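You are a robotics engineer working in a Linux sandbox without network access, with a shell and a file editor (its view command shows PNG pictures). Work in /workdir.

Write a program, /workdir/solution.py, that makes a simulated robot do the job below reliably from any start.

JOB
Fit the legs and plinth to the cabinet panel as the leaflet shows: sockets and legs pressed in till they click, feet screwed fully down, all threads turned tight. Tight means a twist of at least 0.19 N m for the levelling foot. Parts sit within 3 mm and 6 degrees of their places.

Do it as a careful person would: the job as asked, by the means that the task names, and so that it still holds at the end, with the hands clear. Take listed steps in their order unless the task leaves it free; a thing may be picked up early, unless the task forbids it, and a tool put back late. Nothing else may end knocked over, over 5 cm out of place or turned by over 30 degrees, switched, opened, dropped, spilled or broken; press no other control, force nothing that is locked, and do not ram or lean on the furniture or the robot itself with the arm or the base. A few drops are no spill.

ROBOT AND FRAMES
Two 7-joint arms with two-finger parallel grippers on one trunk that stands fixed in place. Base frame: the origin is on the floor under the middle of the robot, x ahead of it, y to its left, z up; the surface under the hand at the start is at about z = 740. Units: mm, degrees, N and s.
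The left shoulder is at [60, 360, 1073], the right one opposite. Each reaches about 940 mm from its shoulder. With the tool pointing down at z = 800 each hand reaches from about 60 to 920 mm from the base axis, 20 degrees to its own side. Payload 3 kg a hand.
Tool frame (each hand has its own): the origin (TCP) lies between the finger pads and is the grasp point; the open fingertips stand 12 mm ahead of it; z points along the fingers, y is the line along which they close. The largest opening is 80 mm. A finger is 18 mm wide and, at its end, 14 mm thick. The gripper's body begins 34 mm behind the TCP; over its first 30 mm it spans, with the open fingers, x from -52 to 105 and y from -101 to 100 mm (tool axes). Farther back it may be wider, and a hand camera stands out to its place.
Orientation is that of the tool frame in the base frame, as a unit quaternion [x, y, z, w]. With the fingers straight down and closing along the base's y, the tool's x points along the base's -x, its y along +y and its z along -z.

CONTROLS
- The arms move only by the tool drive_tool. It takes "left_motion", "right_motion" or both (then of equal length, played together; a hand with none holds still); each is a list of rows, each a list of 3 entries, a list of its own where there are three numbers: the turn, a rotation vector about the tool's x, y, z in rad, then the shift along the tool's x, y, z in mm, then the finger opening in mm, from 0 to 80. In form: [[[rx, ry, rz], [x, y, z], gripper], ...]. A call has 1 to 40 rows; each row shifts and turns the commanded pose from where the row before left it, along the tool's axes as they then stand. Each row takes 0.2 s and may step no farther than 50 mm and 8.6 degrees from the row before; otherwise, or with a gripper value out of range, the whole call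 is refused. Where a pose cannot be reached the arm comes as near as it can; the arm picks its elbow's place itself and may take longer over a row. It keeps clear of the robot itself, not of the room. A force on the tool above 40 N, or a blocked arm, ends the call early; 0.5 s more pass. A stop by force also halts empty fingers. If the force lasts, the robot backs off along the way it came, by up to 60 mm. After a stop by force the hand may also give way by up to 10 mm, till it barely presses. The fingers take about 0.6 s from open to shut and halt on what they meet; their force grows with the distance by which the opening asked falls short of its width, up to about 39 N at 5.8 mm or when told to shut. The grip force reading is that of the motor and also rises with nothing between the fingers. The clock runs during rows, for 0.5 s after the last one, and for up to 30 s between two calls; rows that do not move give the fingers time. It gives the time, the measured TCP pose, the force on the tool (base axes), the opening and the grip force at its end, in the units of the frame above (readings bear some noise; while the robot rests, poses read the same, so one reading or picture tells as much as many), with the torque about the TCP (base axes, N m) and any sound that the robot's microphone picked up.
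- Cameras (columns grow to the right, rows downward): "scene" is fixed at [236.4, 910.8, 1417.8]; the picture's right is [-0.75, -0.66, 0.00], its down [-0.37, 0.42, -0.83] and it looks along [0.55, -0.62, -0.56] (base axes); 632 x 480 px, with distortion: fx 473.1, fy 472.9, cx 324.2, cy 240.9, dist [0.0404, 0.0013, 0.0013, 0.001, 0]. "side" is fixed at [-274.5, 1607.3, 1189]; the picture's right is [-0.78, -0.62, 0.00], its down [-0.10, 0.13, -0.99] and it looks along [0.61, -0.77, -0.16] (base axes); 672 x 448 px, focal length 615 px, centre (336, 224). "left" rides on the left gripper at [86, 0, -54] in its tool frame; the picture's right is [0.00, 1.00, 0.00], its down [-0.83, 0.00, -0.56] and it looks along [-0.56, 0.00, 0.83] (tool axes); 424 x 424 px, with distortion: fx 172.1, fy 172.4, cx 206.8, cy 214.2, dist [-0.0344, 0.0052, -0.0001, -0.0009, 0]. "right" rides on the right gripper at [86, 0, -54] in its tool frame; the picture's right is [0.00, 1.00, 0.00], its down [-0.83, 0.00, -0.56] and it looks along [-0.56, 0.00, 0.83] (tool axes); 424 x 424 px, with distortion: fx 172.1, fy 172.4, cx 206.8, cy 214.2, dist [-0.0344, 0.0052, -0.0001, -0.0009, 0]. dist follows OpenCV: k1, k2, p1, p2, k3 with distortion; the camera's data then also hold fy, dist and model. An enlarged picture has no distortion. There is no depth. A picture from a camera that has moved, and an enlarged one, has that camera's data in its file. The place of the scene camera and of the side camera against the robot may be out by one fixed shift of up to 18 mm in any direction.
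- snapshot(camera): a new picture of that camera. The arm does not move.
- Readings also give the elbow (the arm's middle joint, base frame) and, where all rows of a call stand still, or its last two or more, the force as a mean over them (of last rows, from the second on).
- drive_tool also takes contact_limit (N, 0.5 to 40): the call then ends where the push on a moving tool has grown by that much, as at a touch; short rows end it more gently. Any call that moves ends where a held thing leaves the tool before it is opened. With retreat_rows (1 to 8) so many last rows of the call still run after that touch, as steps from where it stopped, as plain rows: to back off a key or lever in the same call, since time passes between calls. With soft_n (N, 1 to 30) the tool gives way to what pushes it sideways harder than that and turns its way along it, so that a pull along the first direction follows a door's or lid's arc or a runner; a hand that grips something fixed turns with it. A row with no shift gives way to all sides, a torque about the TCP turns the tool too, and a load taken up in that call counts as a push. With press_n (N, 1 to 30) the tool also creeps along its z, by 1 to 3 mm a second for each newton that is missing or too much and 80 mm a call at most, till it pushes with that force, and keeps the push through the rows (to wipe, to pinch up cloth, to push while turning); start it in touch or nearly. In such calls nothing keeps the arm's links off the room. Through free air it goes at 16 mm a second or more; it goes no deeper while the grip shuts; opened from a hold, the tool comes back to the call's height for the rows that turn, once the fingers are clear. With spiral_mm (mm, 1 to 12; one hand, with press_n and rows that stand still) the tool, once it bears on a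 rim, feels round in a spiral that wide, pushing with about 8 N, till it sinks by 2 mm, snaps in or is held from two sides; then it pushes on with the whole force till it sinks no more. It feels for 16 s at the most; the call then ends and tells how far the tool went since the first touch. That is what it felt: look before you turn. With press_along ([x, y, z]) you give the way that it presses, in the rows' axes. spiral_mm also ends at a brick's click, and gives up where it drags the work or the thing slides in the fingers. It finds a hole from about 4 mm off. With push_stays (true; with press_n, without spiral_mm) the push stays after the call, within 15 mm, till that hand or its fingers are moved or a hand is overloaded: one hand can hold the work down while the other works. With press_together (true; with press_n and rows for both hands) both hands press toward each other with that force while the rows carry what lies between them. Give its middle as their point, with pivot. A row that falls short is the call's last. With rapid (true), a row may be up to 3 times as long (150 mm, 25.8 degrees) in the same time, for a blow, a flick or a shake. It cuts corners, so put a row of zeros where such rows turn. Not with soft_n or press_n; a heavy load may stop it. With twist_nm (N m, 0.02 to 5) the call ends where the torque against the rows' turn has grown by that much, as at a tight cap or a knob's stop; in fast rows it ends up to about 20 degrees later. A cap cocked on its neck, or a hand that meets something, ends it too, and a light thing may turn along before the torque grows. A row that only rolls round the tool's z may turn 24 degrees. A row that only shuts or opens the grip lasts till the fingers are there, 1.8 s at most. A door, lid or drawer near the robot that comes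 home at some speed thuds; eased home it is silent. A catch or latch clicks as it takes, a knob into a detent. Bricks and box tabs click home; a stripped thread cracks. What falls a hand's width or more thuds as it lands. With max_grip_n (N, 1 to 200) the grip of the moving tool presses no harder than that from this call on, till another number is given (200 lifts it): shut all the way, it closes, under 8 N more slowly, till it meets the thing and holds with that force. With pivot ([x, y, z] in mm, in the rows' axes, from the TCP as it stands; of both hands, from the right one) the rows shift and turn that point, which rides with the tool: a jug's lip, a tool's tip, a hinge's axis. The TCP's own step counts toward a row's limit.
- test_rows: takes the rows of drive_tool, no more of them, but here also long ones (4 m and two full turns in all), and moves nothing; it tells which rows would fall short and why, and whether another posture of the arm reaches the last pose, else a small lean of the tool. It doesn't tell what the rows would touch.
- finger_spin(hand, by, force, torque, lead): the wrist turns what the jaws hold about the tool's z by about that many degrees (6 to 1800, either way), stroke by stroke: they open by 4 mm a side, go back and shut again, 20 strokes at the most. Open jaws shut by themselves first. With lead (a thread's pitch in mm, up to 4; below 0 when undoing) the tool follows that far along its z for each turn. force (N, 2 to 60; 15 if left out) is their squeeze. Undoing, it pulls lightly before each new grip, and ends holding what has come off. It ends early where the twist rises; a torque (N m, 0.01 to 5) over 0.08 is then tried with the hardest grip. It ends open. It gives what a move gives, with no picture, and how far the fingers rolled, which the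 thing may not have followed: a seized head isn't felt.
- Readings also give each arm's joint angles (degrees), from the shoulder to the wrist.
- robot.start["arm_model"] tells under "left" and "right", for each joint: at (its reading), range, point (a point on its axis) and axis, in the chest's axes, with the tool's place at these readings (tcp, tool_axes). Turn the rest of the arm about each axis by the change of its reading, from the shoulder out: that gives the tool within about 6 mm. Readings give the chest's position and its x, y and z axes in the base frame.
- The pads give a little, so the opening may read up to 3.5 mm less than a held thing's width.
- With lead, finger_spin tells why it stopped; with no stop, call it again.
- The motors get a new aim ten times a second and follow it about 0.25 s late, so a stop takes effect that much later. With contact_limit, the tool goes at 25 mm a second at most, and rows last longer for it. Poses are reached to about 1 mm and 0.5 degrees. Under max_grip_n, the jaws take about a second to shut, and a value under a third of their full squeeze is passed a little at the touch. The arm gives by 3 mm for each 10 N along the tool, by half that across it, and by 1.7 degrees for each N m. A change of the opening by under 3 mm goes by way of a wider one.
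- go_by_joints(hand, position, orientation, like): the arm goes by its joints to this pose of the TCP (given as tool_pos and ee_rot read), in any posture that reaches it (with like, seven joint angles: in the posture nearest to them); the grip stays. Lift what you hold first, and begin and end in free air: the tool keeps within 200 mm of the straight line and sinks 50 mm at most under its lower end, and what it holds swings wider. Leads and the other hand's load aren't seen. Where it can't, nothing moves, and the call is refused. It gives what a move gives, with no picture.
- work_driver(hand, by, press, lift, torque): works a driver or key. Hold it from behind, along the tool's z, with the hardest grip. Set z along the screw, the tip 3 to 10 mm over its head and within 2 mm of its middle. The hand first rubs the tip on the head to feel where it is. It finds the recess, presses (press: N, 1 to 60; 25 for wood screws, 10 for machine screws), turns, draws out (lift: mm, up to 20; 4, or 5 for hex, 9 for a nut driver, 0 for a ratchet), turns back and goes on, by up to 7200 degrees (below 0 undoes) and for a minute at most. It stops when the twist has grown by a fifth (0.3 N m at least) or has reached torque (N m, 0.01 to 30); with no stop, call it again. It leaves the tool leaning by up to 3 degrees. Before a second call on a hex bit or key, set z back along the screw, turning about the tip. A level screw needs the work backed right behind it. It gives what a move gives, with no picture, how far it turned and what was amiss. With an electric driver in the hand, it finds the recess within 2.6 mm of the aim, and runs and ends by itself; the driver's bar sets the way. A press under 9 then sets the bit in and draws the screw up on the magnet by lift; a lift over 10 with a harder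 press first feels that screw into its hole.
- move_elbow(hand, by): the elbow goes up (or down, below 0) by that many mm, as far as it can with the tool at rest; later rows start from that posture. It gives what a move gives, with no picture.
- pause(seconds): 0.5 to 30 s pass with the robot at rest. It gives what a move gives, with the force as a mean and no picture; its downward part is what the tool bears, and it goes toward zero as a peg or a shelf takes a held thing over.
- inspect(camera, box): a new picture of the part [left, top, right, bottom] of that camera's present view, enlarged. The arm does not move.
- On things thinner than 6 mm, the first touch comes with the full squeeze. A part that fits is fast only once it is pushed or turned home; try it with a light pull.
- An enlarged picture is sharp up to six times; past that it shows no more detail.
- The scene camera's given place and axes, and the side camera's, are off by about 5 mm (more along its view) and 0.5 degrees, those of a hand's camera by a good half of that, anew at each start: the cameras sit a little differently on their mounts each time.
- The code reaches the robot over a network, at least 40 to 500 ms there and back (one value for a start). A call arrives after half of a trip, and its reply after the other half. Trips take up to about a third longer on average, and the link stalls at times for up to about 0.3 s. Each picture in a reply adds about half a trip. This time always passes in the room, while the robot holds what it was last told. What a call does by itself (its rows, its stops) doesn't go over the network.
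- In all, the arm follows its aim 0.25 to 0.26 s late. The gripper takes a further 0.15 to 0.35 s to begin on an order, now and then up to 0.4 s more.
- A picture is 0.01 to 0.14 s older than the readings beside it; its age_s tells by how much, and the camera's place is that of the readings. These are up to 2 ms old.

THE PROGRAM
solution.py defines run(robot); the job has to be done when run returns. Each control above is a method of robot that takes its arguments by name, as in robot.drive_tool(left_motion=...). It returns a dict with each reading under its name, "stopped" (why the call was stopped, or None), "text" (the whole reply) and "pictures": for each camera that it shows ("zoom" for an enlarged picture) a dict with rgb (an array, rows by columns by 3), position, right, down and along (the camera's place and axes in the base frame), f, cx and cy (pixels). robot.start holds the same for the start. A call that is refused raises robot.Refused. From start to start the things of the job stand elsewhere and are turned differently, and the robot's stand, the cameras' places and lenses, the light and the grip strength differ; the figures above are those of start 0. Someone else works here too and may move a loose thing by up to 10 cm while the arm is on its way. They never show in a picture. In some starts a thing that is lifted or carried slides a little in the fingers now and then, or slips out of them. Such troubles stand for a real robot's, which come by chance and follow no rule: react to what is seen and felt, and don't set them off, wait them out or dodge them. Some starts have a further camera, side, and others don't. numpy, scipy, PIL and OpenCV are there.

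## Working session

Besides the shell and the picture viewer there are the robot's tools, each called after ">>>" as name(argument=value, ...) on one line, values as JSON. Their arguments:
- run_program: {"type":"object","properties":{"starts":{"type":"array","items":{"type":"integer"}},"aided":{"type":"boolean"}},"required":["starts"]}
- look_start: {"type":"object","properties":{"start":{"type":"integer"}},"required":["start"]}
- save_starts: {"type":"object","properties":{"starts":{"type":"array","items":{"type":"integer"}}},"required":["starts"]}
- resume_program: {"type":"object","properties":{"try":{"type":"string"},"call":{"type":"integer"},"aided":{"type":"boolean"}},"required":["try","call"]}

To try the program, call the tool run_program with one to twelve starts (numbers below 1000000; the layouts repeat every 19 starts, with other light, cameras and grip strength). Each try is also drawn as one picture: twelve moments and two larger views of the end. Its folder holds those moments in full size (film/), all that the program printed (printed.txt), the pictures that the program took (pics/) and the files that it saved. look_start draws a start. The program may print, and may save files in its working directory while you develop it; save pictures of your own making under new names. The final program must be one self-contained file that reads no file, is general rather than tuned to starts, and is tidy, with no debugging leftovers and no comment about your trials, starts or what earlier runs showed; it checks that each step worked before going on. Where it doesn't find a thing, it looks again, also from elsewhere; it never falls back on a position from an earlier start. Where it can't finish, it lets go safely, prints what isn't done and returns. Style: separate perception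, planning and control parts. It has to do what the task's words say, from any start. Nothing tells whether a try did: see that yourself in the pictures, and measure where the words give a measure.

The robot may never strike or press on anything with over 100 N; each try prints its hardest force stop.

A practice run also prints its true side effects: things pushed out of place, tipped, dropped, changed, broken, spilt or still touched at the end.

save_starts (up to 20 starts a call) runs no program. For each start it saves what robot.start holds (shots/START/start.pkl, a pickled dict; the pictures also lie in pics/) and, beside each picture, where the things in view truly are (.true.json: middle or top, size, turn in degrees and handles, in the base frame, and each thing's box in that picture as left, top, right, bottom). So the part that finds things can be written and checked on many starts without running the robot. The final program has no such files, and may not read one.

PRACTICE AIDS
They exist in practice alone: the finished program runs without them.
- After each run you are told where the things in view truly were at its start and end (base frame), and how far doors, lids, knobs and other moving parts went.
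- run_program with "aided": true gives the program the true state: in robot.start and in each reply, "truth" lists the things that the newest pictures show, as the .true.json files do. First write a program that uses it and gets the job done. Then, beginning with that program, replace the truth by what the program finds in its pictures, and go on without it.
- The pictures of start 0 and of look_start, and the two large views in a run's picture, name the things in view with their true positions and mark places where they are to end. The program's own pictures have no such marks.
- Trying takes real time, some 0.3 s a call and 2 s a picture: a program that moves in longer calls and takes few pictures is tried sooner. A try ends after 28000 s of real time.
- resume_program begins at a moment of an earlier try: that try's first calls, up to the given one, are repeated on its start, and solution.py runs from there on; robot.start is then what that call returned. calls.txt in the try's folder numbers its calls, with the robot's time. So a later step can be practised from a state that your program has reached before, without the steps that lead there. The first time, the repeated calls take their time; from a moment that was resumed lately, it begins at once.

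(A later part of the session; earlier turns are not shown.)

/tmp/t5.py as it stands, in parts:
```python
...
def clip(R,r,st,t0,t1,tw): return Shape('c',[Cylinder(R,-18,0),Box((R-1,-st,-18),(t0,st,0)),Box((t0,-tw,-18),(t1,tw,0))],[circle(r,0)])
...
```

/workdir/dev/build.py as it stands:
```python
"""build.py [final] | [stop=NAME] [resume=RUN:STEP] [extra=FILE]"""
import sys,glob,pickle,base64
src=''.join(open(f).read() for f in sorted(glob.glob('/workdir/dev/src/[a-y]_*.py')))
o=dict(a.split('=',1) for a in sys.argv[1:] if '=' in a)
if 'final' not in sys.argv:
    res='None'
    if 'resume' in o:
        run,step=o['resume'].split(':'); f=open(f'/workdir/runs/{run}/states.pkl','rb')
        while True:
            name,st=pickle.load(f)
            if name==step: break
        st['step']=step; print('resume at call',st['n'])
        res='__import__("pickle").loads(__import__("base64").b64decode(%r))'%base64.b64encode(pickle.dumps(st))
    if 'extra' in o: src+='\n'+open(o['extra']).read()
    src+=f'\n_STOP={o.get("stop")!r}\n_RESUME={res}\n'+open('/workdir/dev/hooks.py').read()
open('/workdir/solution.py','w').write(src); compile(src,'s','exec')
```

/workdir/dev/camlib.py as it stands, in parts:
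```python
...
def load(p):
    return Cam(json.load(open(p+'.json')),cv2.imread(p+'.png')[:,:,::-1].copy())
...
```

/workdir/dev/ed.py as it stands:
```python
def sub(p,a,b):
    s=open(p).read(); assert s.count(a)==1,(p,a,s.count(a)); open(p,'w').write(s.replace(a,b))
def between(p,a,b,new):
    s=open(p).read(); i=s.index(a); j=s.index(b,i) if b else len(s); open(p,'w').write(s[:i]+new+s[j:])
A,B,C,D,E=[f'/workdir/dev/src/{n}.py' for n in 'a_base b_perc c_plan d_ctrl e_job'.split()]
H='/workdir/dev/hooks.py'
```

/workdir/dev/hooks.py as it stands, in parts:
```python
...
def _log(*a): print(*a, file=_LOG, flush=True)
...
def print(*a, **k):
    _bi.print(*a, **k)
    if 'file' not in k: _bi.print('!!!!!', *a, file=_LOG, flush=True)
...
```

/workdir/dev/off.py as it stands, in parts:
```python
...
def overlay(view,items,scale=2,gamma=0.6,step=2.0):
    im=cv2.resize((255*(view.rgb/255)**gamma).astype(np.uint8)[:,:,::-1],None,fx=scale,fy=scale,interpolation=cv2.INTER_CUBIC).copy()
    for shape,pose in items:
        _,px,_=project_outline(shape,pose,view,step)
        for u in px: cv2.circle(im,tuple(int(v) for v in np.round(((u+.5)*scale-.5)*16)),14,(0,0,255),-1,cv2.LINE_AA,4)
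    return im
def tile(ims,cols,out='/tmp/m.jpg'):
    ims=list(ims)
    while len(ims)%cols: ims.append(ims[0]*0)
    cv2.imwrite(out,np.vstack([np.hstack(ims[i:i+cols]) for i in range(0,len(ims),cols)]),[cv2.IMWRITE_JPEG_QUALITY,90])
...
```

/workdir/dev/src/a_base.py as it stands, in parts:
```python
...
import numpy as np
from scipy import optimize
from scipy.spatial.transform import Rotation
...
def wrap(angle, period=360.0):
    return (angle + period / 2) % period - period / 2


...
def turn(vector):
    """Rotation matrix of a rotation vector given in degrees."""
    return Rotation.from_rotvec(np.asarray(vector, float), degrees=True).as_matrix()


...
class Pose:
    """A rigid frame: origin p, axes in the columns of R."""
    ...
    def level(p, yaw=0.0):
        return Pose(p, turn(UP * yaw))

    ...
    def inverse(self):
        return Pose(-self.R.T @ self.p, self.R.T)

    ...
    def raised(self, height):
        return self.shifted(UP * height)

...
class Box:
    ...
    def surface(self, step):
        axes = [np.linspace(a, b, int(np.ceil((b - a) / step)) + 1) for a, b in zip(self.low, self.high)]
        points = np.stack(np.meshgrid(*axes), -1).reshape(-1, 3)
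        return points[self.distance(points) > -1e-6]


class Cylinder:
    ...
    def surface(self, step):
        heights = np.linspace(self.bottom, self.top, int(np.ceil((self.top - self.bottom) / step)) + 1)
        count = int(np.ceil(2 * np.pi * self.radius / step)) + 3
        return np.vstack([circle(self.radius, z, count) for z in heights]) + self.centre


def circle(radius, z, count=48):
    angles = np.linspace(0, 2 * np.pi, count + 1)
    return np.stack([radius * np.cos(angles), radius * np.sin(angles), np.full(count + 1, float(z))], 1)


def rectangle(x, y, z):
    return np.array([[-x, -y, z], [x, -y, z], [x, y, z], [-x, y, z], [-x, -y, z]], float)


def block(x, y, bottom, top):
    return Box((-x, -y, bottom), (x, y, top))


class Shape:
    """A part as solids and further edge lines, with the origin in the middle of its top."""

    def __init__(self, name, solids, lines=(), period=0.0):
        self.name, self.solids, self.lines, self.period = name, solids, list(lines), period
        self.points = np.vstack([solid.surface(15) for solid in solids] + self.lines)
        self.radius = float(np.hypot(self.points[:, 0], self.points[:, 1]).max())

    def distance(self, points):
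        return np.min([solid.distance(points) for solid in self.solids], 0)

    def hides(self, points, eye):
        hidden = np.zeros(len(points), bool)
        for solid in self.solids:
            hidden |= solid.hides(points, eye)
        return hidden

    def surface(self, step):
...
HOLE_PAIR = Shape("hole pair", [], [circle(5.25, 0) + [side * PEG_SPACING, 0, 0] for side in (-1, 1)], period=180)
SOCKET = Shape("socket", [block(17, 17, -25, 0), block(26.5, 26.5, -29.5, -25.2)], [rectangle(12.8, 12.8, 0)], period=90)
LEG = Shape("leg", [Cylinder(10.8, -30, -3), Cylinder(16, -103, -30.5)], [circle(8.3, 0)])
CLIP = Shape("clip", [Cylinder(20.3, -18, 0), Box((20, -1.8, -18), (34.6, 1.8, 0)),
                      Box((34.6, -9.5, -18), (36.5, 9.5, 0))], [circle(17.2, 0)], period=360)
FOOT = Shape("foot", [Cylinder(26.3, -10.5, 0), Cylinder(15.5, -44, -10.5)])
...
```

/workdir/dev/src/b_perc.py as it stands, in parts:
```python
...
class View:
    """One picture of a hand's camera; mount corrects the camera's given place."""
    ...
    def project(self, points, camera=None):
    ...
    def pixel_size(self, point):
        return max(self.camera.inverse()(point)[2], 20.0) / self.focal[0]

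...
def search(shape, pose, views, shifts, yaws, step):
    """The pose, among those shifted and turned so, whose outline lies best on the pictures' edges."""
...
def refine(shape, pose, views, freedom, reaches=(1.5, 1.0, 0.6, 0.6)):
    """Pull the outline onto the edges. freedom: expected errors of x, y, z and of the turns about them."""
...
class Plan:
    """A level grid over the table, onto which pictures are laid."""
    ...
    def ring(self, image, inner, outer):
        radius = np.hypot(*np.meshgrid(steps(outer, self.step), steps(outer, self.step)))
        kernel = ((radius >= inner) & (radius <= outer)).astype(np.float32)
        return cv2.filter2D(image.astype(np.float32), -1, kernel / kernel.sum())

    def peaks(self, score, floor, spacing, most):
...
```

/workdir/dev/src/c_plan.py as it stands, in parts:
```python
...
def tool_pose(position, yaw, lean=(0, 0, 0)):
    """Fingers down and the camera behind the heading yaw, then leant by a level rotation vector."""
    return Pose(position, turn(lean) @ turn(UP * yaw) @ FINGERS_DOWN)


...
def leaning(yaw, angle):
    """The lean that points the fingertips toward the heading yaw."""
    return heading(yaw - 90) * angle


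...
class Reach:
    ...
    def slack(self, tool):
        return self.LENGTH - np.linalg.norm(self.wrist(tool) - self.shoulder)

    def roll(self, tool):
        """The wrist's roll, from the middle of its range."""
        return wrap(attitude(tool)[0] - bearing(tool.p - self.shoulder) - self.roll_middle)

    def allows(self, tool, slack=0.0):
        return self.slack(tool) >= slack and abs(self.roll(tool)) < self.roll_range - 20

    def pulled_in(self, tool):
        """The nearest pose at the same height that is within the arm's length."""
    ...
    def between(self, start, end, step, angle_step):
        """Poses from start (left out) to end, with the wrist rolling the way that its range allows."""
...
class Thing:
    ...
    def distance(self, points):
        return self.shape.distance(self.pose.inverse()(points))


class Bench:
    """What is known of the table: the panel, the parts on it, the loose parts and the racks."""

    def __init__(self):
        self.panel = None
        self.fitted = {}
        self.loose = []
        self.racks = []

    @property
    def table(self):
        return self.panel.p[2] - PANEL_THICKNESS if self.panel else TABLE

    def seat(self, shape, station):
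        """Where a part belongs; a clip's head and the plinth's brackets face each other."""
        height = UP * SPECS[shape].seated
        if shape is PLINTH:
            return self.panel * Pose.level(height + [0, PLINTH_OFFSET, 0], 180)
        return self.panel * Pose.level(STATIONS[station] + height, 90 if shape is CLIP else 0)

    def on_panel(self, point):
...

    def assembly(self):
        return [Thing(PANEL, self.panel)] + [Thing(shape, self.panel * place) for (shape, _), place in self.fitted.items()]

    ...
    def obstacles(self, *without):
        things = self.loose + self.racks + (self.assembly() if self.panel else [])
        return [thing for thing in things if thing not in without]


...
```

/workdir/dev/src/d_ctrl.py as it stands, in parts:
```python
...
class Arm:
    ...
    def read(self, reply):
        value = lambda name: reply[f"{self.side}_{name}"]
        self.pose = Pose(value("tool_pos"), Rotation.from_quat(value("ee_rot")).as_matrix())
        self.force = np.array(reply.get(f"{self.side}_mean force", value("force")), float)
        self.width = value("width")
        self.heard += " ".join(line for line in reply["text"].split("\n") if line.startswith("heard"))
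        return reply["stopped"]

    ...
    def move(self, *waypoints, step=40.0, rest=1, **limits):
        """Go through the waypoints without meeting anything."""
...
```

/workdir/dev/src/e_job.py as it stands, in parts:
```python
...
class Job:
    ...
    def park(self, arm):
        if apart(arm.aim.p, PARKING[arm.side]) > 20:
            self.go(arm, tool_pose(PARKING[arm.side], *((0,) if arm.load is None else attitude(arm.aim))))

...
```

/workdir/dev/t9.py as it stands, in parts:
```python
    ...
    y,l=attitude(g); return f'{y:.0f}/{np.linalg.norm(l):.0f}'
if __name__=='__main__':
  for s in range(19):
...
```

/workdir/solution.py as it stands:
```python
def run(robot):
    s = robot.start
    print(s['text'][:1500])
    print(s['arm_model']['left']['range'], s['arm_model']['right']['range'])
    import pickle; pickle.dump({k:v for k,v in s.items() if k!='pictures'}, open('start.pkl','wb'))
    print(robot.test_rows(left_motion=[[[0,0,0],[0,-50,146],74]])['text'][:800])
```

```bash
cd /workdir; tail -26 runs/020_start13/log.txt | cut -c1-150 | head -12; grep -nE '^ *1[12][0-9] [lr] n' runs/020_start13/log.txt | cut -c1-140; sed -n 120,128p runs/021_start13/calls.txt; python - <<'E'
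import pickle,numpy as np
s=pickle.load(open('/workdir/runs/021_start13/start.pkl','rb'))
print(s['arm_model']['left'])
E
```

```text
    arm.move(*plan_route(arm.reach, arm.aim, goal, arm.width, arm.load, things), step=32 if arm.load else 45)
    ~~~~~~~~^^^^^^^^^^^^^^^^^^^^^^^^^^^^^^^^^^^^^^^^^^^^^^^^^^^^^^^^^^^^^^^^^^^^^^^^^^^^^^^^^^^^^^^^^^^^^^^^^
  File "solution.py", line 1027, in move
    raise Blocked(f"the {self.side} arm did not get through")
<run_path>.Blocked: the left arm did not get through

During handling of the above exception, another exception occurred:

Traceback (most recent call last):
  File "solution.py", line 1740, in run
    try: _run(_S['robot'])
         ~~~~^^^^^^^^^^^^^
83: 110 l n2 [765.3 530.7 855.1] y0 l0.0 e[ 0.2 -0.9  0.4] a0.3 F[-0.1 -0.1  0.2] w21.3 
84: 111 l n4 [765.3 530.7 890.1] y0 l0.0 e[ 0.4 -1.1  1. ] a0.3 F[-0.5  0.8 -0.3] w21.3 
85: 112 l n14 [645.3 611.7 924. ] y-53 l18.3 e[-0.1 -2.5  0.6] a0.2 F[-0.3 -0.9 -0.5] w21.3 
86: 113 l n2 [645.3 611.7 924. ] y-53 l18.3 e[-0.1 -2.4  0.6] a0.4 F[ 0.   0.  -0.1] w79.8 
87: 114 l n4 [647.5 599.4 962. ] y-53 l18.3 e[ 0.5 -0.3  0.1] a0.4 F[-0.6  0.7 -0.1] w79.8 
88: 115 l n13 [ 430.  560. 1080.] y-0 l0.0 e[-0.1 -0.6  1.5] a0.3 F[-0.2 -0.4 -0.4] w79.8 
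89: 119 l n13 [678.3 707.5 977.5] y-56 l14.0 e[ 3.3 -0.4 -0.1] a0.1 F[-0.2  0.4 -0.3] w79.8 
90: 121 l n12 [652.1 618.5 977.5] y24 l14.0 e[ 0.2 -0.5  1. ] a0.3 F[ 0.4 -0.4 -0.8] w79.8 
91: 123 l n12 [735.2 577.3 977.5] y104 l14.0 e[-0.1 -0.6  0.7] a0.3 F[0.1 0.1 0.2] w79.8 
93: 126 l n24 [708.7 -21.5 831.1] y-30 l0.0 e[  2.9  51.6 146.1] a11.2 F[1.  0.3 0. ] w74.0 
95: 127 l n3 [ 711.6   30.1 1000. ] y-19 l1.2 e[ -0.5   1.9 -15.4] a0.6 F[-0.2  0.4 -0.5] w74.0 
120 248.0 s inspect
121 251.0 s drive_tool
122 251.1 s inspect
123 254.1 s drive_tool
124 254.2 s inspect
125 254.3 s snapshot
126 260.2 s drive_tool
127 260.3 s test_rows
{'at': [11.65, 5.03, 6.26, 121.75, -0.68, 53.26, 18.3], 'range': [[-164.0, 164.0], [-99.0, 99.0], [-164.0, 164.0], [6.0, 174.0], [-164.0, 164.0], [-33.0, 179.0], [-209.0, 119.0]], 'point': [[60.0, 360.0, 0.0], [60.0, 360.0, 0.0], [87.1, 354.4, 314.8], [165.3, 329.1, 307.6], [504.6, 218.0, 144.0], [504.6, 218.0, 144.0], [588.2, 190.3, 37.0]], 'axis': [[0.0, 0.0, -1.0], [0.202, 0.9794, 0.0], [-0.0858, 0.0177, -0.9962], [0.3071, 0.9516, -0.0095], [-0.7608, 0.2515, 0.5982], [0.3139, 0.9495, 0.0], [0.0001, 0.0, 1.0]], 'slides': [False, False, False, False, False, False, False], 'tcp': [588.2, 190.3, -63.0], 'tool_axes': [[-1.0, -0.0001, 0.0001], [-0.0001, 1.0, 0.0], [-0.0001, 0.0, -1.0]]}
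```

```bash
cd /workdir; cat > /tmp/extra.py <<'E'
def rows_of(arm, way):
    poses, last = [], arm.aim
    for w in way: poses += arm.reach.between(last, w, 60, 12.0); last = w
    rows, last = [], arm.aim
    for pose in poses:
        step = last.inverse() * pose; rows.append([Rotation.from_matrix(step.R).as_rotvec().tolist(), step.p.tolist(), 80.0]); last = pose
    return rows[:40]
def run(robot):
    job = Job(robot); job.park(job.right); arm = job.left; rng = np.random.default_rng(1)
    def st(tag):
        r = _S['reply']; _log('@', tag, np.round(r['left_joint angles']).astype(int), np.round(r['left_elbow']).astype(int), r['stopped'])
    def test(way):
        t = robot.test_rows(left_motion=rows_of(arm, way))['text']; return t
    for k in range(45):
        while True:
            p = np.array([rng.uniform(580, 900), rng.uniform(-120, 800), rng.uniform(760, 800)]); yaw = rng.uniform(-180, 180)
            lean = rng.choice([0, rng.uniform(-30, 55), rng.uniform(30, 55)]); goal = tool_pose(p, yaw, leaning(yaw, lean))
            if arm.reach.allows(goal, 3): break
        over = arm.reach.pulled_in(goal.raised(1030 - p[2])); way = [over, goal]
        t = test(way); _log('@@', k, p.round(), round(yaw), round(lean), 'roll', round(arm.reach.roll(goal)), 'slack', round(arm.reach.slack(goal)), t[:420])
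        if 'every row' not in t:
            r = robot.move_elbow(hand='left', by=200); arm.read(r); st('elbow'); t = test(way); _log('@@    again', t[:200])
        try: arm.move(over); st('over')
        except Failure: st('blocked')
E
python dev/build.py extra=/tmp/extra.py
```

```text
(no output)
```

>>> run_program(starts=[13], aided=true)

```text
start 13: the program ran to its end; ended at 184 s after 93 calls; force stops 0; side effects: none; picture: runs/022_start13/film.png
truly, at the start (base frame, mm): cabinet bottom panel middle [762.0, 216.0, 749.0], turned -85.0 degrees; plinth clip middle [605.0, -16.0, 749.0], turned -84.0 degrees; plinth clip middle [599.0, -135.0, 749.0], turned -78.0 degrees; cabinet plinth middle [732.0, -207.0, 816.0], turned -90.0 degrees; leg socket middle [611.0, 430.0, 767.0], turned -90.0 degrees; leg tube middle [613.0, 530.0, 806.0], turned -90.0 degrees; levelling foot middle [710.0, -21.0, 762.0], turned -101.0 degrees; leg socket middle [695.0, 430.0, 767.0], turned -90.0 degrees; leg tube middle [689.0, 530.0, 806.0], turned -90.0 degrees; levelling foot middle [700.0, -132.0, 762.0], turned -111.0 degrees; leg socket middle [779.0, 430.0, 767.0], turned -90.0 degrees; leg tube middle [765.0, 530.0, 806.0], turned -90.0 degrees; levelling foot middle [869.0, 2.0, 762.0], turned -112.0 degrees; leg socket middle [863.0, 430.0, 767.0], turned -90.0 degrees; leg tube middle [841.0, 530.0, 806.0], turned -90.0 degrees; levelling foot middle [803.0, -144.0, 762.0], turned -116.0 degrees
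truly, at the end (base frame, mm): cabinet bottom panel middle [762.0, 216.0, 749.0], turned -85.0 degrees; plinth clip middle [605.0, -16.0, 749.0], turned -84.0 degrees; plinth clip middle [599.0, -135.0, 749.0], turned -78.0 degrees; cabinet plinth middle [732.0, -207.0, 816.0], turned -90.0 degrees; leg socket middle [611.0, 430.0, 767.0], turned -90.0 degrees; leg tube middle [613.0, 530.0, 806.0], turned -90.0 degrees; levelling foot middle [710.0, -21.0, 762.0], turned -101.0 degrees; leg socket middle [695.0, 430.0, 767.0], turned -90.0 degrees; leg tube middle [689.0, 530.0, 806.0], turned -90.0 degrees; levelling foot middle [700.0, -132.0, 762.0], turned -111.0 degrees; leg socket middle [779.0, 430.0, 767.0], turned -90.0 degrees; leg tube middle [765.0, 530.0, 806.0], turned -90.0 degrees; levelling foot middle [869.0, 2.0, 762.0], turned -112.0 degrees; leg socket middle [863.0, 430.0, 767.0], turned -90.0 degrees; leg tube middle [841.0, 530.0, 806.0], turned -90.0 degrees; levelling foot middle [803.0, -144.0, 762.0], turned -116.0 degrees
```

```bash
cd /workdir; grep -E '^@|Error|Refused' runs/022_start13/log.txt | sed 's/every row is in reach/OK/; s/ None//' | tr -s ' ' | awk '/^@@ [0-9]/{printf "\n"} {printf "%s ", $0}' | cut -c1-700
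```

```text
@@ 0 [711. 386. 761.] 91 38 roll 134 slack 125 OK @ over [ 17 24 -12 96 -36 70 113] [ 255 316 1330] 
@@ 1 [820. 138. 779.] 173 0 roll -126 slack 7 OK @ over [ 4 59 33 38 -28 88 -163] [ 359 294 1178] 
@@ 2 [753. 135. 766.] 169 14 roll -128 slack 18 OK @ over [ 5 58 34 38 -25 103 -166] [ 359 291 1179] 
@@ 3 [600. 470. 794.] 33 -8 roll 67 slack 222 OK @ over [-19 7 7 115 2 66 20] [ 174 388 1376] 
@@ 4 [743. 573. 766.] 115 28 roll 143 slack 58 OK @ over [ -6 38 -7 72 -24 79 110] [ 317 394 1275] 
@@ 5 [731. 132. 760.] 52 51 roll 116 slack 103 OK @ over [ 25 28 5 93 -60 66 112] [ 258 258 1312] 
@@ 6 [600. 639. 767.] -45 47 roll -27 slack 198 OK @ over [ -36 12 -2 114 57 62 -116] [ 180 450 1363] 
@@ 7 [637. 245. 760.] -86 6 roll -29 slack 209 OK @ over [ -7 9 17 114 4 56 -77] [ 186 352 1373] 
@@ 8 [702. 547. 786.] -25 44 roll 4 slack 199 OK @ over [-32 14 14 115 58 30 -91] [ 202 427 1358] 
@@ 9 [603. 117. 791.] 71 0 roll 140 slack 203 OK @ over [ 6 11 19 112 -4 58 98] [ 193 318 1372] 
@@ 10 [715. 492. 778.] 31 41 roll 65 slack 209 OK @ over [-10 12 -5 120 -55 12 68] [ 206 390 1364] 
@@ 11 [723. 218. 764.] -107 -6 roll -50 slack 118 OK @ over [-14 28 33 90 -23 68 -81] [ 277 366 1315] 
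@@ 12 [680. 411. 799.] 99 49 roll 139 slack 137 OK @ over [ 33 26 -30 99 -36 75 118] [ 252 283 1324] 
@@ 13 [622. 346. 791.] -74 43 roll -27 slack 249 OK @ over [ 0 5 -10 124 53 60 -115] [ 167 373 1381] 
@@ 14 [802. 360. 772.] -38 50 roll 7 slack 132 OK @ over [ 2 25 -6 101 72 34 -96] [ 268 361 1325] 
@@ 15 [896. 578. 774.] 51 40 roll 81 slack 10 OK @ over [ 18 64 -56 59 28 43 34] [ 368 333 1171] 
@@ 16 [585. 334. 799.] -77 34 roll -29 slack 285 OK @ over [ 22 -2 -28 130 41 54 -109] [ 133 372 1392] 
@@ 17 [647. 713. 761.] -71 0 roll -57 slack 110 OK @ over [ 2 34 -43 86 24 69 -116] [ 285 410 1302] 
@@ 18 [774. 622. 785.] -49 31 roll -25 slack 63 OK @ over [ -7 41 -29 73 52 71 -96] [ 316 433 1263] 
@@ 19 [723. 222. 779.] -134 0 roll -77 slack 121 OK @ over [ 32 26 -25 90 12 66 -129] [ 255 277 1323] 
@@ 20 [833. 437. 794.] 84 21 roll 123 slack 33 OK @ over [ 29 60 -61 57 30 76 68] [ 352 280 1196] 
@@ 21 [595. 41. 768.] 13 0 roll 89 slack 172 OK @ over [ 81 25 -57 104 23 64 29] [ 157 197 1337] 
@@ 22 [695. -34. 784.] -86 0 roll -9 slack 51 OK @ over [ 51 44 -31 64 22 77 -64] [ 264 176 1251] 
@@ 23 [611. 562. 786.] 38 41 roll 63 slack 287 OK @ over [ 68 17 -86 140 7 0 19] [ 175 299 1372] 
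@@ 24 [630. 235. 761.] -151 40 roll -93 slack 91 OK @ over [ 29 34 -33 81 34 108 -157] [ 290 286 1296] 
@@ 25 [729. -35. 785.] 42 0 roll 117 slack 22 OK @ over [ 52 62 -54 43 46 90 60] [ 298 165 1182] 
@@ 26 [633. 135. 782.] 21 41 roll 87 slack 245 OK @ over [106 49 -84 127 40 23 24] [ 71 104 1273] 
@@ 27 [779. 110. 776.] 161 0 roll -135 slack 37 OK @ over [ 30 46 -18 58 14 78 -185] [ 315 244 1237] 
@@ 28 [597. 74. 766.] 174 0 roll -113 slack 187 OK @ over [ 48 14 -22 108 6 59 -162] [ 180 268 1361] 
@@ 29 [599. 469. 762.] -155 37 roll -122 slack 109 OK @ over [ 16 32 -39 86 20 106 -181] [ 286 346 1308] 
@@ 30 [747. 321. 782.] -103 36 roll -55 slack 74 OK @ over [ 18 40 -36 75 54 93 -125] [ 316 328 1273] 
@@ 31 [876. 491. 766.] -21 46 roll 15 slack 54 OK @ over [ 18 46 -42 78 82 44 -78] [ 334 330 1248] 
@@ 32 [796. 68. 774.] 16 6 roll 82 slack 22 OK @ over [ 47 60 -55 49 43 81 24] [ 314 189 1189] 
@@ 33 [643. 319. 775.] 41 33 roll 90 slack 263 OK @ over [ 94 50 -89 129 44 34 23] [ 128 114 1278] 
@@ 34 [669. 534. 769.] -64 0 roll -35 slack 162 OK @ over [ 32 27 -55 102 24 64 -95] [ 250 322 1335] 
@@ 35 [807. 164. 781.] -86 3 roll -26 slack 30 OK @ over [ 32 52 -35 53 30 81 -82] [ 332 250 1213] 
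@@ 36 [631. 134. 777.] -10 0 roll 57 slack 183 OK @ over [ 77 26 -63 106 26 64 -5] [ 173 211 1341] 
@@ 37 [764. 1. 789.] 20 6 roll 92 slack 23 OK @ over [ 50 59 -50 47 38 82 36] [ 302 174 1191] 
@@ 38 [651. 33. 797.] -123 38 roll -49 slack 98 OK @ over [ 38 33 -25 83 49 85 -121] [ 266 245 1298] 
@@ 39 [696. 389. 797.] -179 0 roll -137 slack 164 OK @ over [ 30 21 -37 102 14 62 -191] [ 235 318 1344] 
@@ 40 [672. 766. 771.] 77 52 roll 89 slack 133 OK @ over [ 34 73 -81 103 55 28 25] [ 357 255 1156] 
@@ 41 [714. 124. 761.] -76 36 roll -11 slack 143 OK @ over [ 50 28 -42 100 63 58 -98] [ 230 242 1323] 
@@ 42 [588. 35. 790.] -150 -3 roll -73 slack 183 OK @ over [ 75 19 -47 107 13 58 -126] [ 158 224 1354] 
@@ 43 [819. 210. 763.] -47 -2 roll 10 slack 17 OK @ over [ 29 61 -48 40 39 92 -46] [ 356 265 1178] 
@@ 44 [802. 376. 796.] 84 0 roll 128 slack 58 OK @ over [ 35 59 -68 64 52 86 62] [ 340 259 1211] 
```

```bash
cd /workdir; cat > dev/samp.py <<'E'
exec(open('/workdir/dev/off.py').read())
import pickle
SH={s.name:s for s in SPECS}
def mkview(r):
    R=r['cam'][1]; v=View(dict(rgb=r['rgb'],position=r['cam'][0],right=R[:,0],down=R[:,1],along=R[:,2],f=r['focal'][0],fy=r['focal'][1],cx=r['centre'][0],cy=r['centre'][1],dist=r['dist']),Pose(*r['tool']),r['width'])
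    return v
def mkbench(st):
    b=Bench(); P=lambda p:Pose(*p)
    T = lambda t: t and Thing(SH[t[0]] if t[0] != 'rack' else Shape('rack', [block(t[2], 32, -26, 0)]), P(t[1]))
    b.panel=P(st['panel']); b.fitted={(SH[s],k):P(p) for s,k,p in st['fitted']}; b.loose=[T(t) for t in st['loose']]; b.racks=[T(t) for t in st['racks']]
    return b
def samples(pat='02[0-9]'):
    L=[]
    for f in sorted(glob.glob(f'/workdir/runs/{pat}_start*/samples.pkl')):
        for s in pickle.load(open(f,'rb'))['samples']: s['run']=f.split('/')[-2]; L.append(s)
    return L
E
cat > /tmp/a.py <<'E'
exec(open('/workdir/dev/samp.py').read())
S=samples(); print(len(S),[(i,s['shape'],s['truth']['tilt']) for i,s in enumerate(S)])
ims=[]
for i in (0,1,2,5,19,18):
    for r in S[i]['views']: ims.append(cv2.resize((255*(r['rgb']/255)**.55).astype(np.uint8)[:,:,::-1],(300,300),interpolation=cv2.INTER_AREA))
tile(ims,6); print(S[0]['views'][0]['rgb'].shape)
E
python /tmp/a.py
```

```text
24 [(0, 'socket', 180), (1, 'leg', 0), (2, 'leg', 90), (3, 'foot', 0), (4, 'clip', 0), (5, 'socket', 25), (6, 'leg', 90), (7, 'socket', 112), (8, 'leg', 0), (9, 'socket', 0), (10, 'leg', 90), (11, 'clip', 0), (12, 'leg', 90), (13, 'leg', 0), (14, 'socket', 0), (15, 'leg', 90), (16, 'socket', 25), (17, 'leg', 90), (18, 'socket', 25), (19, 'leg', 0), (20, 'leg', 0), (21, 'foot', 0), (22, 'clip', 90), (23, 'leg', 90)]
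(424, 424, 3)
```

View /tmp/m.jpg

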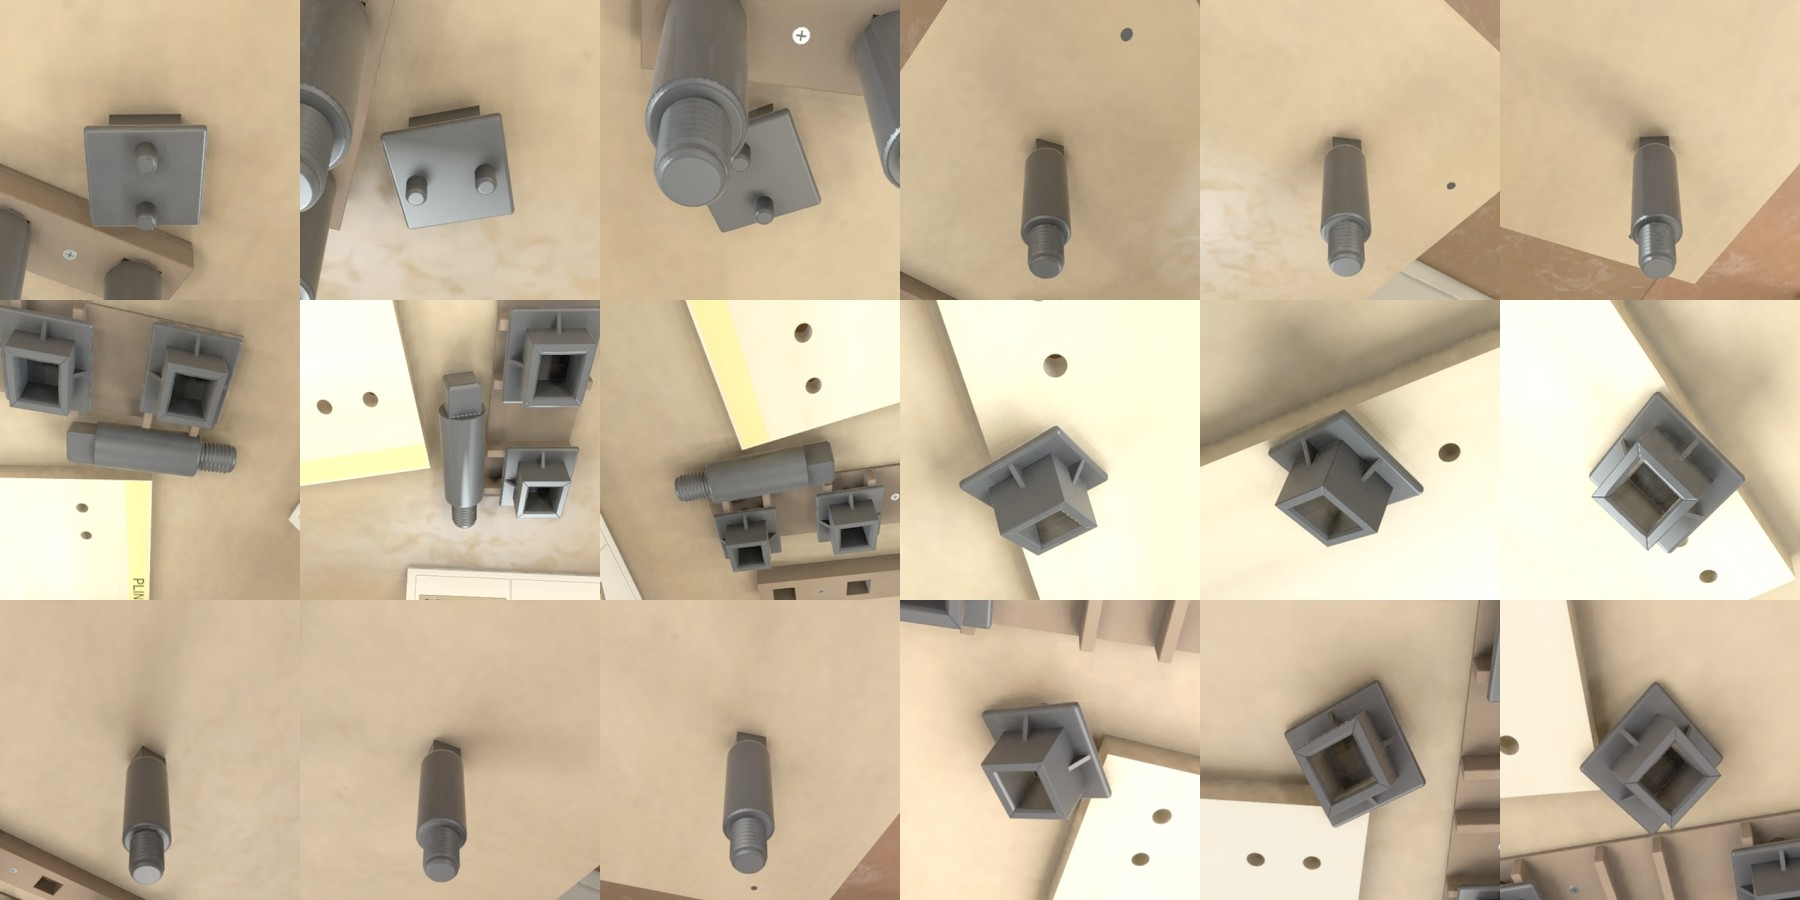

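```bash
cd /workdir; cat > /tmp/a.py <<'E'
exec(open('/workdir/dev/samp.py').read())
S=samples()
ims=[];ims2=[]
for i,k in ((4,0),(11,0),(22,0),(22,1),(21,0),(7,1),(10,1),(2,1)):
    v=mkview(S[i]['views'][k]); ims.append(cv2.resize(v.rgb.astype(np.uint8)[:,:,::-1],(224,224),interpolation=cv2.INTER_AREA))
    w=cv2.GaussianBlur(v.warmth,(0,0),1); ims2.append(cv2.resize(cv2.applyColorMap(np.clip((w+.3)/1.2*255,0,255).astype(np.uint8),cv2.COLORMAP_TURBO),(224,224)))
    print(i,np.percentile(w,[2,10,50,90]).round(2),np.percentile(v.light,[2,10,50,90]).round())
ims3=[];ims4=[]
for f in sorted(glob.glob('runs/020_*/samples.pkl')):
    d=pickle.load(open(f,'rb'))
    for k in (1,2):
        v=mkview(d['tour'][k]); ims3.append(cv2.resize(v.rgb.astype(np.uint8)[:,:,::-1],(224,224),interpolation=cv2.INTER_AREA))
        w=cv2.GaussianBlur(v.warmth,(0,0),1); ims4.append(cv2.resize(cv2.applyColorMap(np.clip((w+.3)/1.2*255,0,255).astype(np.uint8),cv2.COLORMAP_TURBO),(224,224)))
tile(ims+ims2+ims3+ims4,8)
E
python /tmp/a.py
```

```text
4 [0.04 0.19 0.43 0.46] [ 62. 107. 185. 239.]
11 [0.08 0.26 0.31 0.44] [ 68. 104. 179. 187.]
22 [0.09 0.21 0.46 0.5 ] [ 54.  94. 165. 227.]
22 [0.08 0.11 0.43 0.49] [ 59.  94. 182. 243.]
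21 [0.03 0.04 0.3  0.51] [ 53.  73. 178. 245.]
7 [0.02 0.28 0.43 0.45] [ 26.  45. 115. 126.]
10 [-0.03  0.25  0.29  0.41] [ 48. 125. 187. 196.]
2 [-0.03  0.04  0.3   0.51] [ 18.  52. 151. 246.]
```

View /tmp/m.jpg

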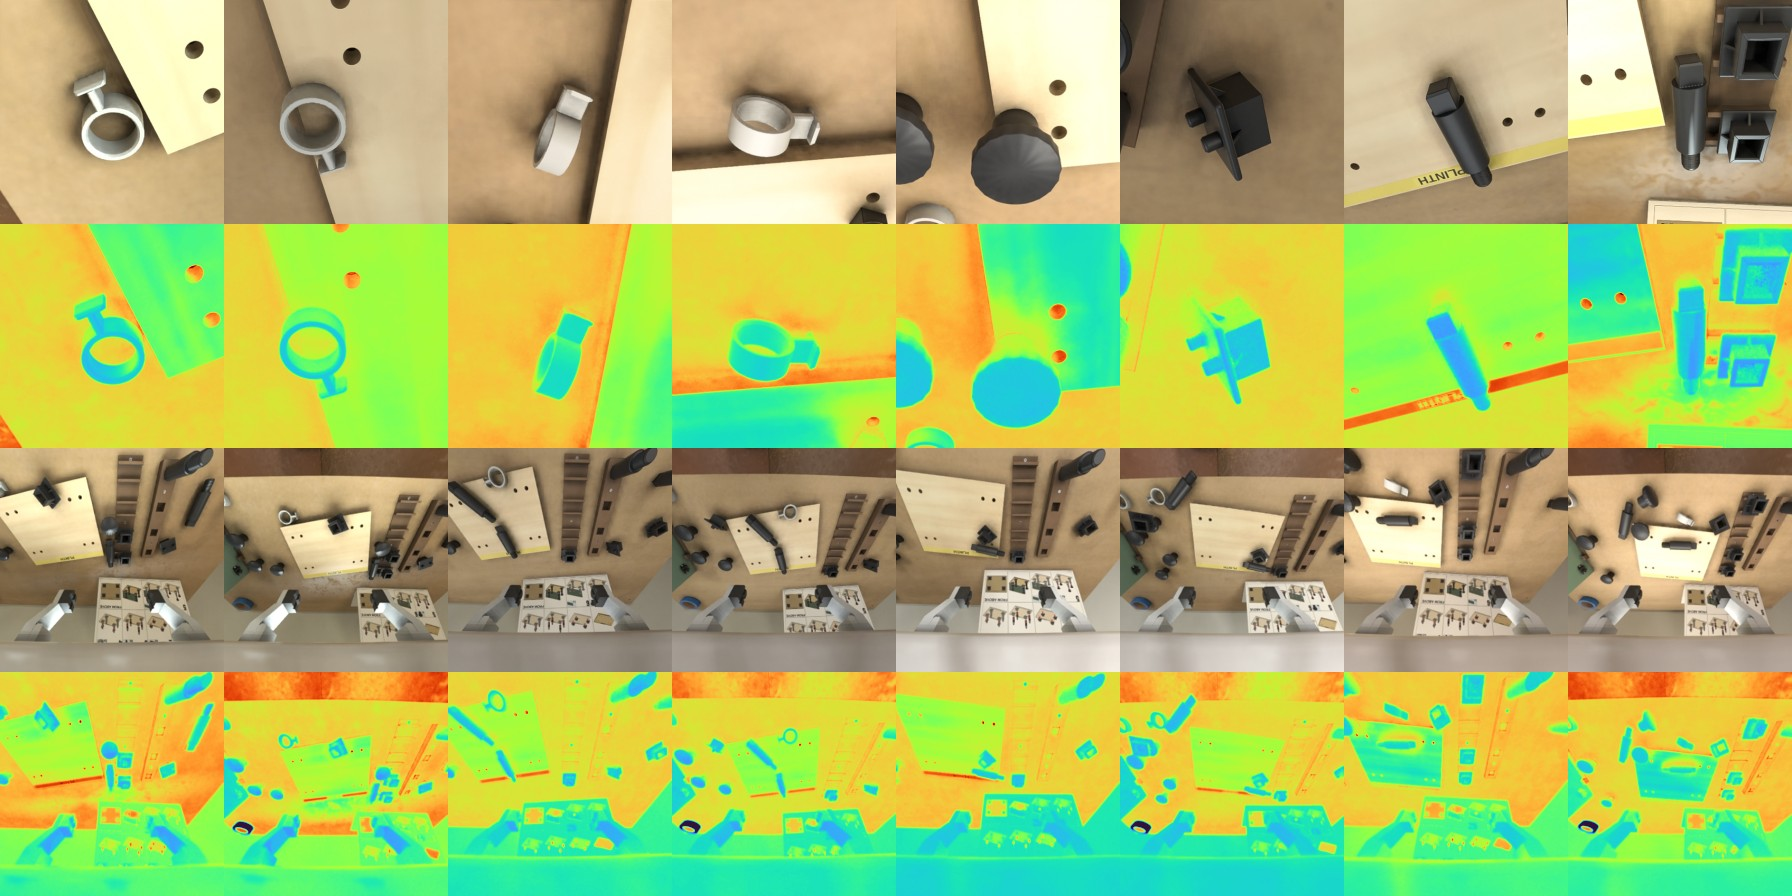

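```bash
cd /workdir; cat > /tmp/e.py <<'E'
exec(open('/workdir/dev/ed.py').read())
sub(A,'''    """A part as solids and further edge lines, with the origin in the middle of its top."""

    def __init__(self, name, solids, lines=(), period=0.0):
        self.name, self.solids, self.lines, self.period = name, solids, list(lines), period
''','''    """A part as solids and further edge lines, with the origin in the middle of its top.

    Pegs are out of sight while the part is in a rack, in the hand or in its place; whole includes them.
    """

    def __init__(self, name, solids, lines=(), period=0.0, pegs=()):
        self.name, self.solids, self.lines, self.period = name, solids, list(lines), period
        self.whole = Shape(name, solids + pegs, lines, period) if pegs else self
''')
sub(A,'''SOCKET = Shape("socket", [block(17, 17, -25, 0), block(26.5, 26.5, -29.5, -25.2)], [rectangle(12.8, 12.8, 0)], period=90)
LEG = Shape("leg", [Cylinder(10.8, -30, -3), Cylinder(16, -103, -30.5)], [circle(8.3, 0)])''',
'''SOCKET = Shape("socket", [block(17, 17, -25, 0), block(26.5, 26.5, -29.5, -25.2)], [rectangle(12.8, 12.8, 0)],
               period=90, pegs=[Cylinder(4.8, -41, -29.5, (side * PEG_SPACING, 0)) for side in (-1, 1)])
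LEG = Shape("leg", [Cylinder(10.8, -30, -3), Cylinder(16, -103, -30.5)], [circle(8.3, 0)],
            pegs=[block(11, 11, -123, -103)])''')
sub(A,'''    @property
    def tilt(self):
        return float(np.degrees(np.arccos(np.clip(abs(self.R[2, 2]), 0, 1))))
''','''    @property
    def tilt(self):
        return float(np.degrees(np.arccos(np.clip(self.R[2, 2], -1, 1))))
''')
s=open(B).read().rstrip('\n')+'''


def silhouettes(view, placed):
    """The pixels that these (shape, pose) cover, with a small margin."""
    mask = np.zeros(view.light.shape, np.uint8)
    for shape, pose in placed:
        for solid in shape.whole.solids:
            hull = cv2.convexHull(view.project(pose(solid.surface(12))).astype(np.int32))
            cv2.fillConvexPoly(mask, hull, 1)
            cv2.polylines(mask, [hull], True, 1, int(np.clip(5 / view.pixel_size(pose.p), 3, 20)))
    return mask > 0


def part_colour(view, shape):
    """For every pixel, from 0 to 1: is it as grey (and, but for a clip, as dark) as the part?"""
    warmth, wood = cv2.GaussianBlur(view.warmth, (0, 0), 1), np.percentile(view.warmth, 85)
    if shape is CLIP:
        return special.expit((wood - 0.2 - warmth) / 0.03) * (view.rgb[..., 0] < 250)
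    shade = np.log(view.light / np.percentile(view.light, 70) + 0.02)
    return special.expit((wood - 0.2 - warmth - 0.1 * np.maximum(shade + 0.5, -1)) / 0.03) * special.expit(-(shade + 0.2) / 0.05)


def strays(shape, views, low, high, height):
    """Places where the pictures show the part's colour and no known thing accounts for it."""
    plan = Plan(low, high, 3.0)
    colours = [(part_colour(view, shape), silhouettes(view, view.screens)) for view in views]
    scores = []
    for z in (height + 14, height + 32):
        total, count = 0.0, 0.0
        for view, (colour, known) in zip(views, colours):
            free, seen = plan.lay(view, (~known).astype(np.float32), z)
            total = total + plan.lay(view, colour.astype(np.float32), z)[0] * free * seen
            count = count + free * seen
        scores.append(plan.ring(total, 0, 20) / (plan.ring(count, 0, 20) + 0.7))
    return [np.array([*xy, height + 20]) for xy in plan.peaks(np.max(scores, 0), 0.12, 60, 4)]


class Tumbled:
    """Finds the pose of a part that lies anyhow: first within its coloured patch in each view, then by edges."""

    def __init__(self, shape, views, floor):
        self.shape, self.views, self.floor = shape.whole, views, floor
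        self.random = np.random.default_rng(0)
        self.middle = -UP * SPECS[shape].length / 2
        skin = self.shape.surface(7)
        skin = skin[self.shape.distance(skin) > -0.1]
        self.skin = skin[self.random.permutation(len(skin))[:160]] - self.middle
        self.maps = []
        for view in views:
            known = silhouettes(view, view.screens)
            coloured = (part_colour(view, shape) > 0.5) & ~known
            gap = cv2.distanceTransform((~coloured).astype(np.uint8), cv2.DIST_L2, 3) * view.pixel_size(view.camera.p - UP * 280)
            self.maps.append(np.sqrt(1 + np.minimum(gap, np.where(known, 2, 40))).astype(np.float32) - 1)

    def misfit(self, places, turns):
        points = places[:, None] + self.skin @ turns.transpose(0, 2, 1)
        outside = sum(cv2.remap(gaps, *np.moveaxis(view.project(points).astype(np.float32), 2, 0), cv2.INTER_LINEAR,
                                borderMode=cv2.BORDER_CONSTANT, borderValue=1.5).mean(1)
                      for view, gaps in zip(self.views, self.maps))
        return outside / len(self.views) + 0.05 * np.maximum(self.floor(points) - points[..., 2] - 1, 0).max(1)

    def coarse(self, near):
        turns = Rotation.random(6000, self.random).as_matrix()
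        places = near + self.random.normal(0, 18, (len(turns), 3)) * [1, 1, 0]
        points = places[:, None] + self.skin @ turns.transpose(0, 2, 1)
        places[:, 2] += (self.floor(points) - points[..., 2]).max(1)
        best = np.argsort(self.misfit(places, turns))[:60]
        places, turns, tries = places[best], turns[best], 24
        for spread in np.geomspace(8, 0.5, 16):
            change = self.random.normal(0, spread, (len(best), tries, 6)) * (np.arange(tries) > 0)[:, None]
            moved = (places[:, None] + change[..., :3] * 0.7).reshape(-1, 3)
            turned = turn(change[..., 3:].reshape(-1, 3) * 2) @ np.repeat(turns, tries, 0)
            chosen = self.misfit(moved, turned).reshape(-1, tries).argmin(1) + np.arange(len(best)) * tries
            places, turns = moved[chosen], turned[chosen]
        poses = []
        for index in np.argsort(self.misfit(places, turns)):
            pose = Pose(places[index], turns[index]) * Pose(-self.middle)
            if all(self.differ(pose, other) for other in poses):
                poses.append(pose)
        return poses[:8]

    def differ(self, a, b):
        spin = abs(wrap((a.inverse() * b).yaw, self.shape.period)) if self.shape.period else 0
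        return spin > 15 or np.linalg.norm(a.p - b.p) > 6 or a.R[:, 2] @ b.R[:, 2] < np.cos(np.radians(10))

    def rated(self, pose):
        edges = search(self.shape, pose, self.views, np.zeros((1, 3)), (0,), 1.0)[1]
        return edges - 0.5 * self.misfit(pose(self.middle)[None], pose.R[None])[0]

    def fitted(self, pose, reaches):
        return refine(self.shape, pose, self.views, (4, 4, 4, 6, 6, 6), reaches)[0]

    def find(self, near):
        """The part's pose and how well it fits (0 to 1)."""
        pose = max((self.fitted(pose, (4, 3, 2, 1.5, 1)) for pose in self.coarse(near)), key=self.rated)
        spins = {SOCKET.whole: (0, 90), LEG.whole: range(0, 90, 3)}.get(self.shape, (0,))
        pose = max((pose * Pose.level((0, 0, 0), spin) for spin in spins), key=self.rated)
        pose = self.fitted(pose, (1, 0.6))
        return pose, self.rated(pose)


'''
open(B,'w').write(s)
sub(A,"from scipy import optimize","from scipy import optimize, special")
sub(C,'''    def assembly(self):''','''    def floor(self, points):
        """The height of the table or the panel under each point."""
        inside = (abs(self.panel.inverse()(points)[..., :2]) < PANEL.solids[0].high[:2] - 2).all(-1)
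        return self.table + inside * PANEL_THICKNESS

    def assembly(self):''')
E
python /tmp/e.py; grep -n "\.tilt" dev/src/*.py | head; cat > dev/t_free.py <<'E'
exec(open('/workdir/dev/samp.py').read())
from multiprocessing import Pool
S=samples(sys.argv[1] if len(sys.argv)>1 else '02[0-9]')
def one(i):
    s=S[i]; b=mkbench(s['state']); shape=SH[s['shape']]; views=[mkview(r) for r in s['views']]
    for v in views: v.screens+=[(t.shape,t.pose) for t in b.obstacles(*b.racks) if t.shape is not PANEL]
    t0=time.process_time(); T=Tumbled(shape,views,b.floor); pose,q=T.find(s['target']); t=s['truth']
    c=pose({'clip':[8,0,-9]}.get(shape.name,-UP*SPECS[shape].length/2))
    ims=[cv2.resize(overlay(v,[(shape.whole,pose)],1,.55,2.5),(250,250),interpolation=cv2.INTER_AREA) for v in views[:2]]
    cv2.putText(ims[0],str(i),(3,18),0,.6,(255,0,0),2)
    return f"{i} {shape.name} err{(c-t['centre']).round(1)} tilt {pose.tilt:.1f}/{t['tilt']} dyaw {wrap(pose.yaw-t['yaw'],180):.0f} q{q:.2f} mis{T.misfit(pose(T.middle)[None],pose.R[None])[0]:.2f} {time.process_time()-t0:.0f}s",ims
if __name__=='__main__':
    idx=[int(a) for a in sys.argv[2:]] or range(len(S))
    with Pool(os.cpu_count()) as p: R=p.map(one,idx)
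    for r,_ in R: print(r)
    tile([im for _,ims in R for im in ims][:48],8)
E
nproc; OMP_NUM_THREADS=1 python dev/t_free.py
```

```text
2
0 socket err[-2.2  0.6  9.1] tilt 37.9/180 dyaw 2 q0.09 mis0.10 5s
1 leg err[-0.2 -0.2  0.2] tilt 0.1/0 dyaw 90 q0.60 mis0.06 4s
2 leg err[ 0.2 -0.5 -0. ] tilt 90.4/90 dyaw 0 q0.48 mis0.07 4s
3 foot err[ 0.2 -0.1  0.4] tilt 0.2/0 dyaw 55 q0.66 mis0.08 5s
4 clip err[-0.   0.1  0.3] tilt 0.7/0 dyaw -0 q0.59 mis0.15 5s
5 socket err[-0.6 -0.3  0.6] tilt 25.7/25 dyaw 1 q0.61 mis0.02 6s
6 leg err[-0.3 -0.3  0.2] tilt 90.1/90 dyaw -0 q0.46 mis0.05 4s
7 socket err[ 0.  -0.4  0.4] tilt 112.2/112 dyaw 0 q0.49 mis0.16 7s
8 leg err[-0.   0.2 -0.4] tilt 0.0/0 dyaw 88 q0.60 mis0.12 5s
9 socket err[ 0.3 -0.1 -0.1] tilt 0.4/0 dyaw -0 q0.63 mis0.02 6s
10 leg err[ 0.7  0.1 -0.1] tilt 90.2/90 dyaw 0 q0.55 mis0.08 5s
11 clip err[ 0.6 -0.1 -0.1] tilt 1.1/0 dyaw 1 q0.58 mis0.04 5s
12 leg err[0.  0.1 0. ] tilt 90.0/90 dyaw 0 q0.57 mis0.05 7s
13 leg err[-1.4  0.4  1.2] tilt 0.1/0 dyaw 88 q0.59 mis0.07 6s
14 socket err[ 0.   1.1 -0.3] tilt 0.7/0 dyaw -0 q0.56 mis0.02 8s
15 leg err[-1.2  0.8  0.4] tilt 90.4/90 dyaw -0 q0.47 mis0.05 5s
16 socket err[  0.7   0.9 -18. ] tilt 59.8/25 dyaw -10 q0.08 mis0.03 7s
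17 leg err[-0.3 -0.3  0.8] tilt 89.4/90 dyaw -0 q0.49 mis0.07 7s
18 socket err[0.1 0.5 0.8] tilt 25.1/25 dyaw -0 q0.57 mis0.03 8s
19 leg err[-0.5 -0.6 -0.3] tilt 0.4/0 dyaw 1 q0.56 mis0.23 7s
20 leg err[ 0.   0.4 -0.3] tilt 0.3/0 dyaw -90 q0.48 mis0.36 7s
21 foot err[0.  0.2 0. ] tilt 0.2/0 dyaw 53 q0.70 mis0.06 6s
22 clip err[-0.2 -0.2  1. ] tilt 90.2/90 dyaw -1 q0.54 mis0.10 6s
23 leg err[-0.7  0.7  0.2] tilt 90.3/90 dyaw -0 q0.46 mis0.10 7s
```

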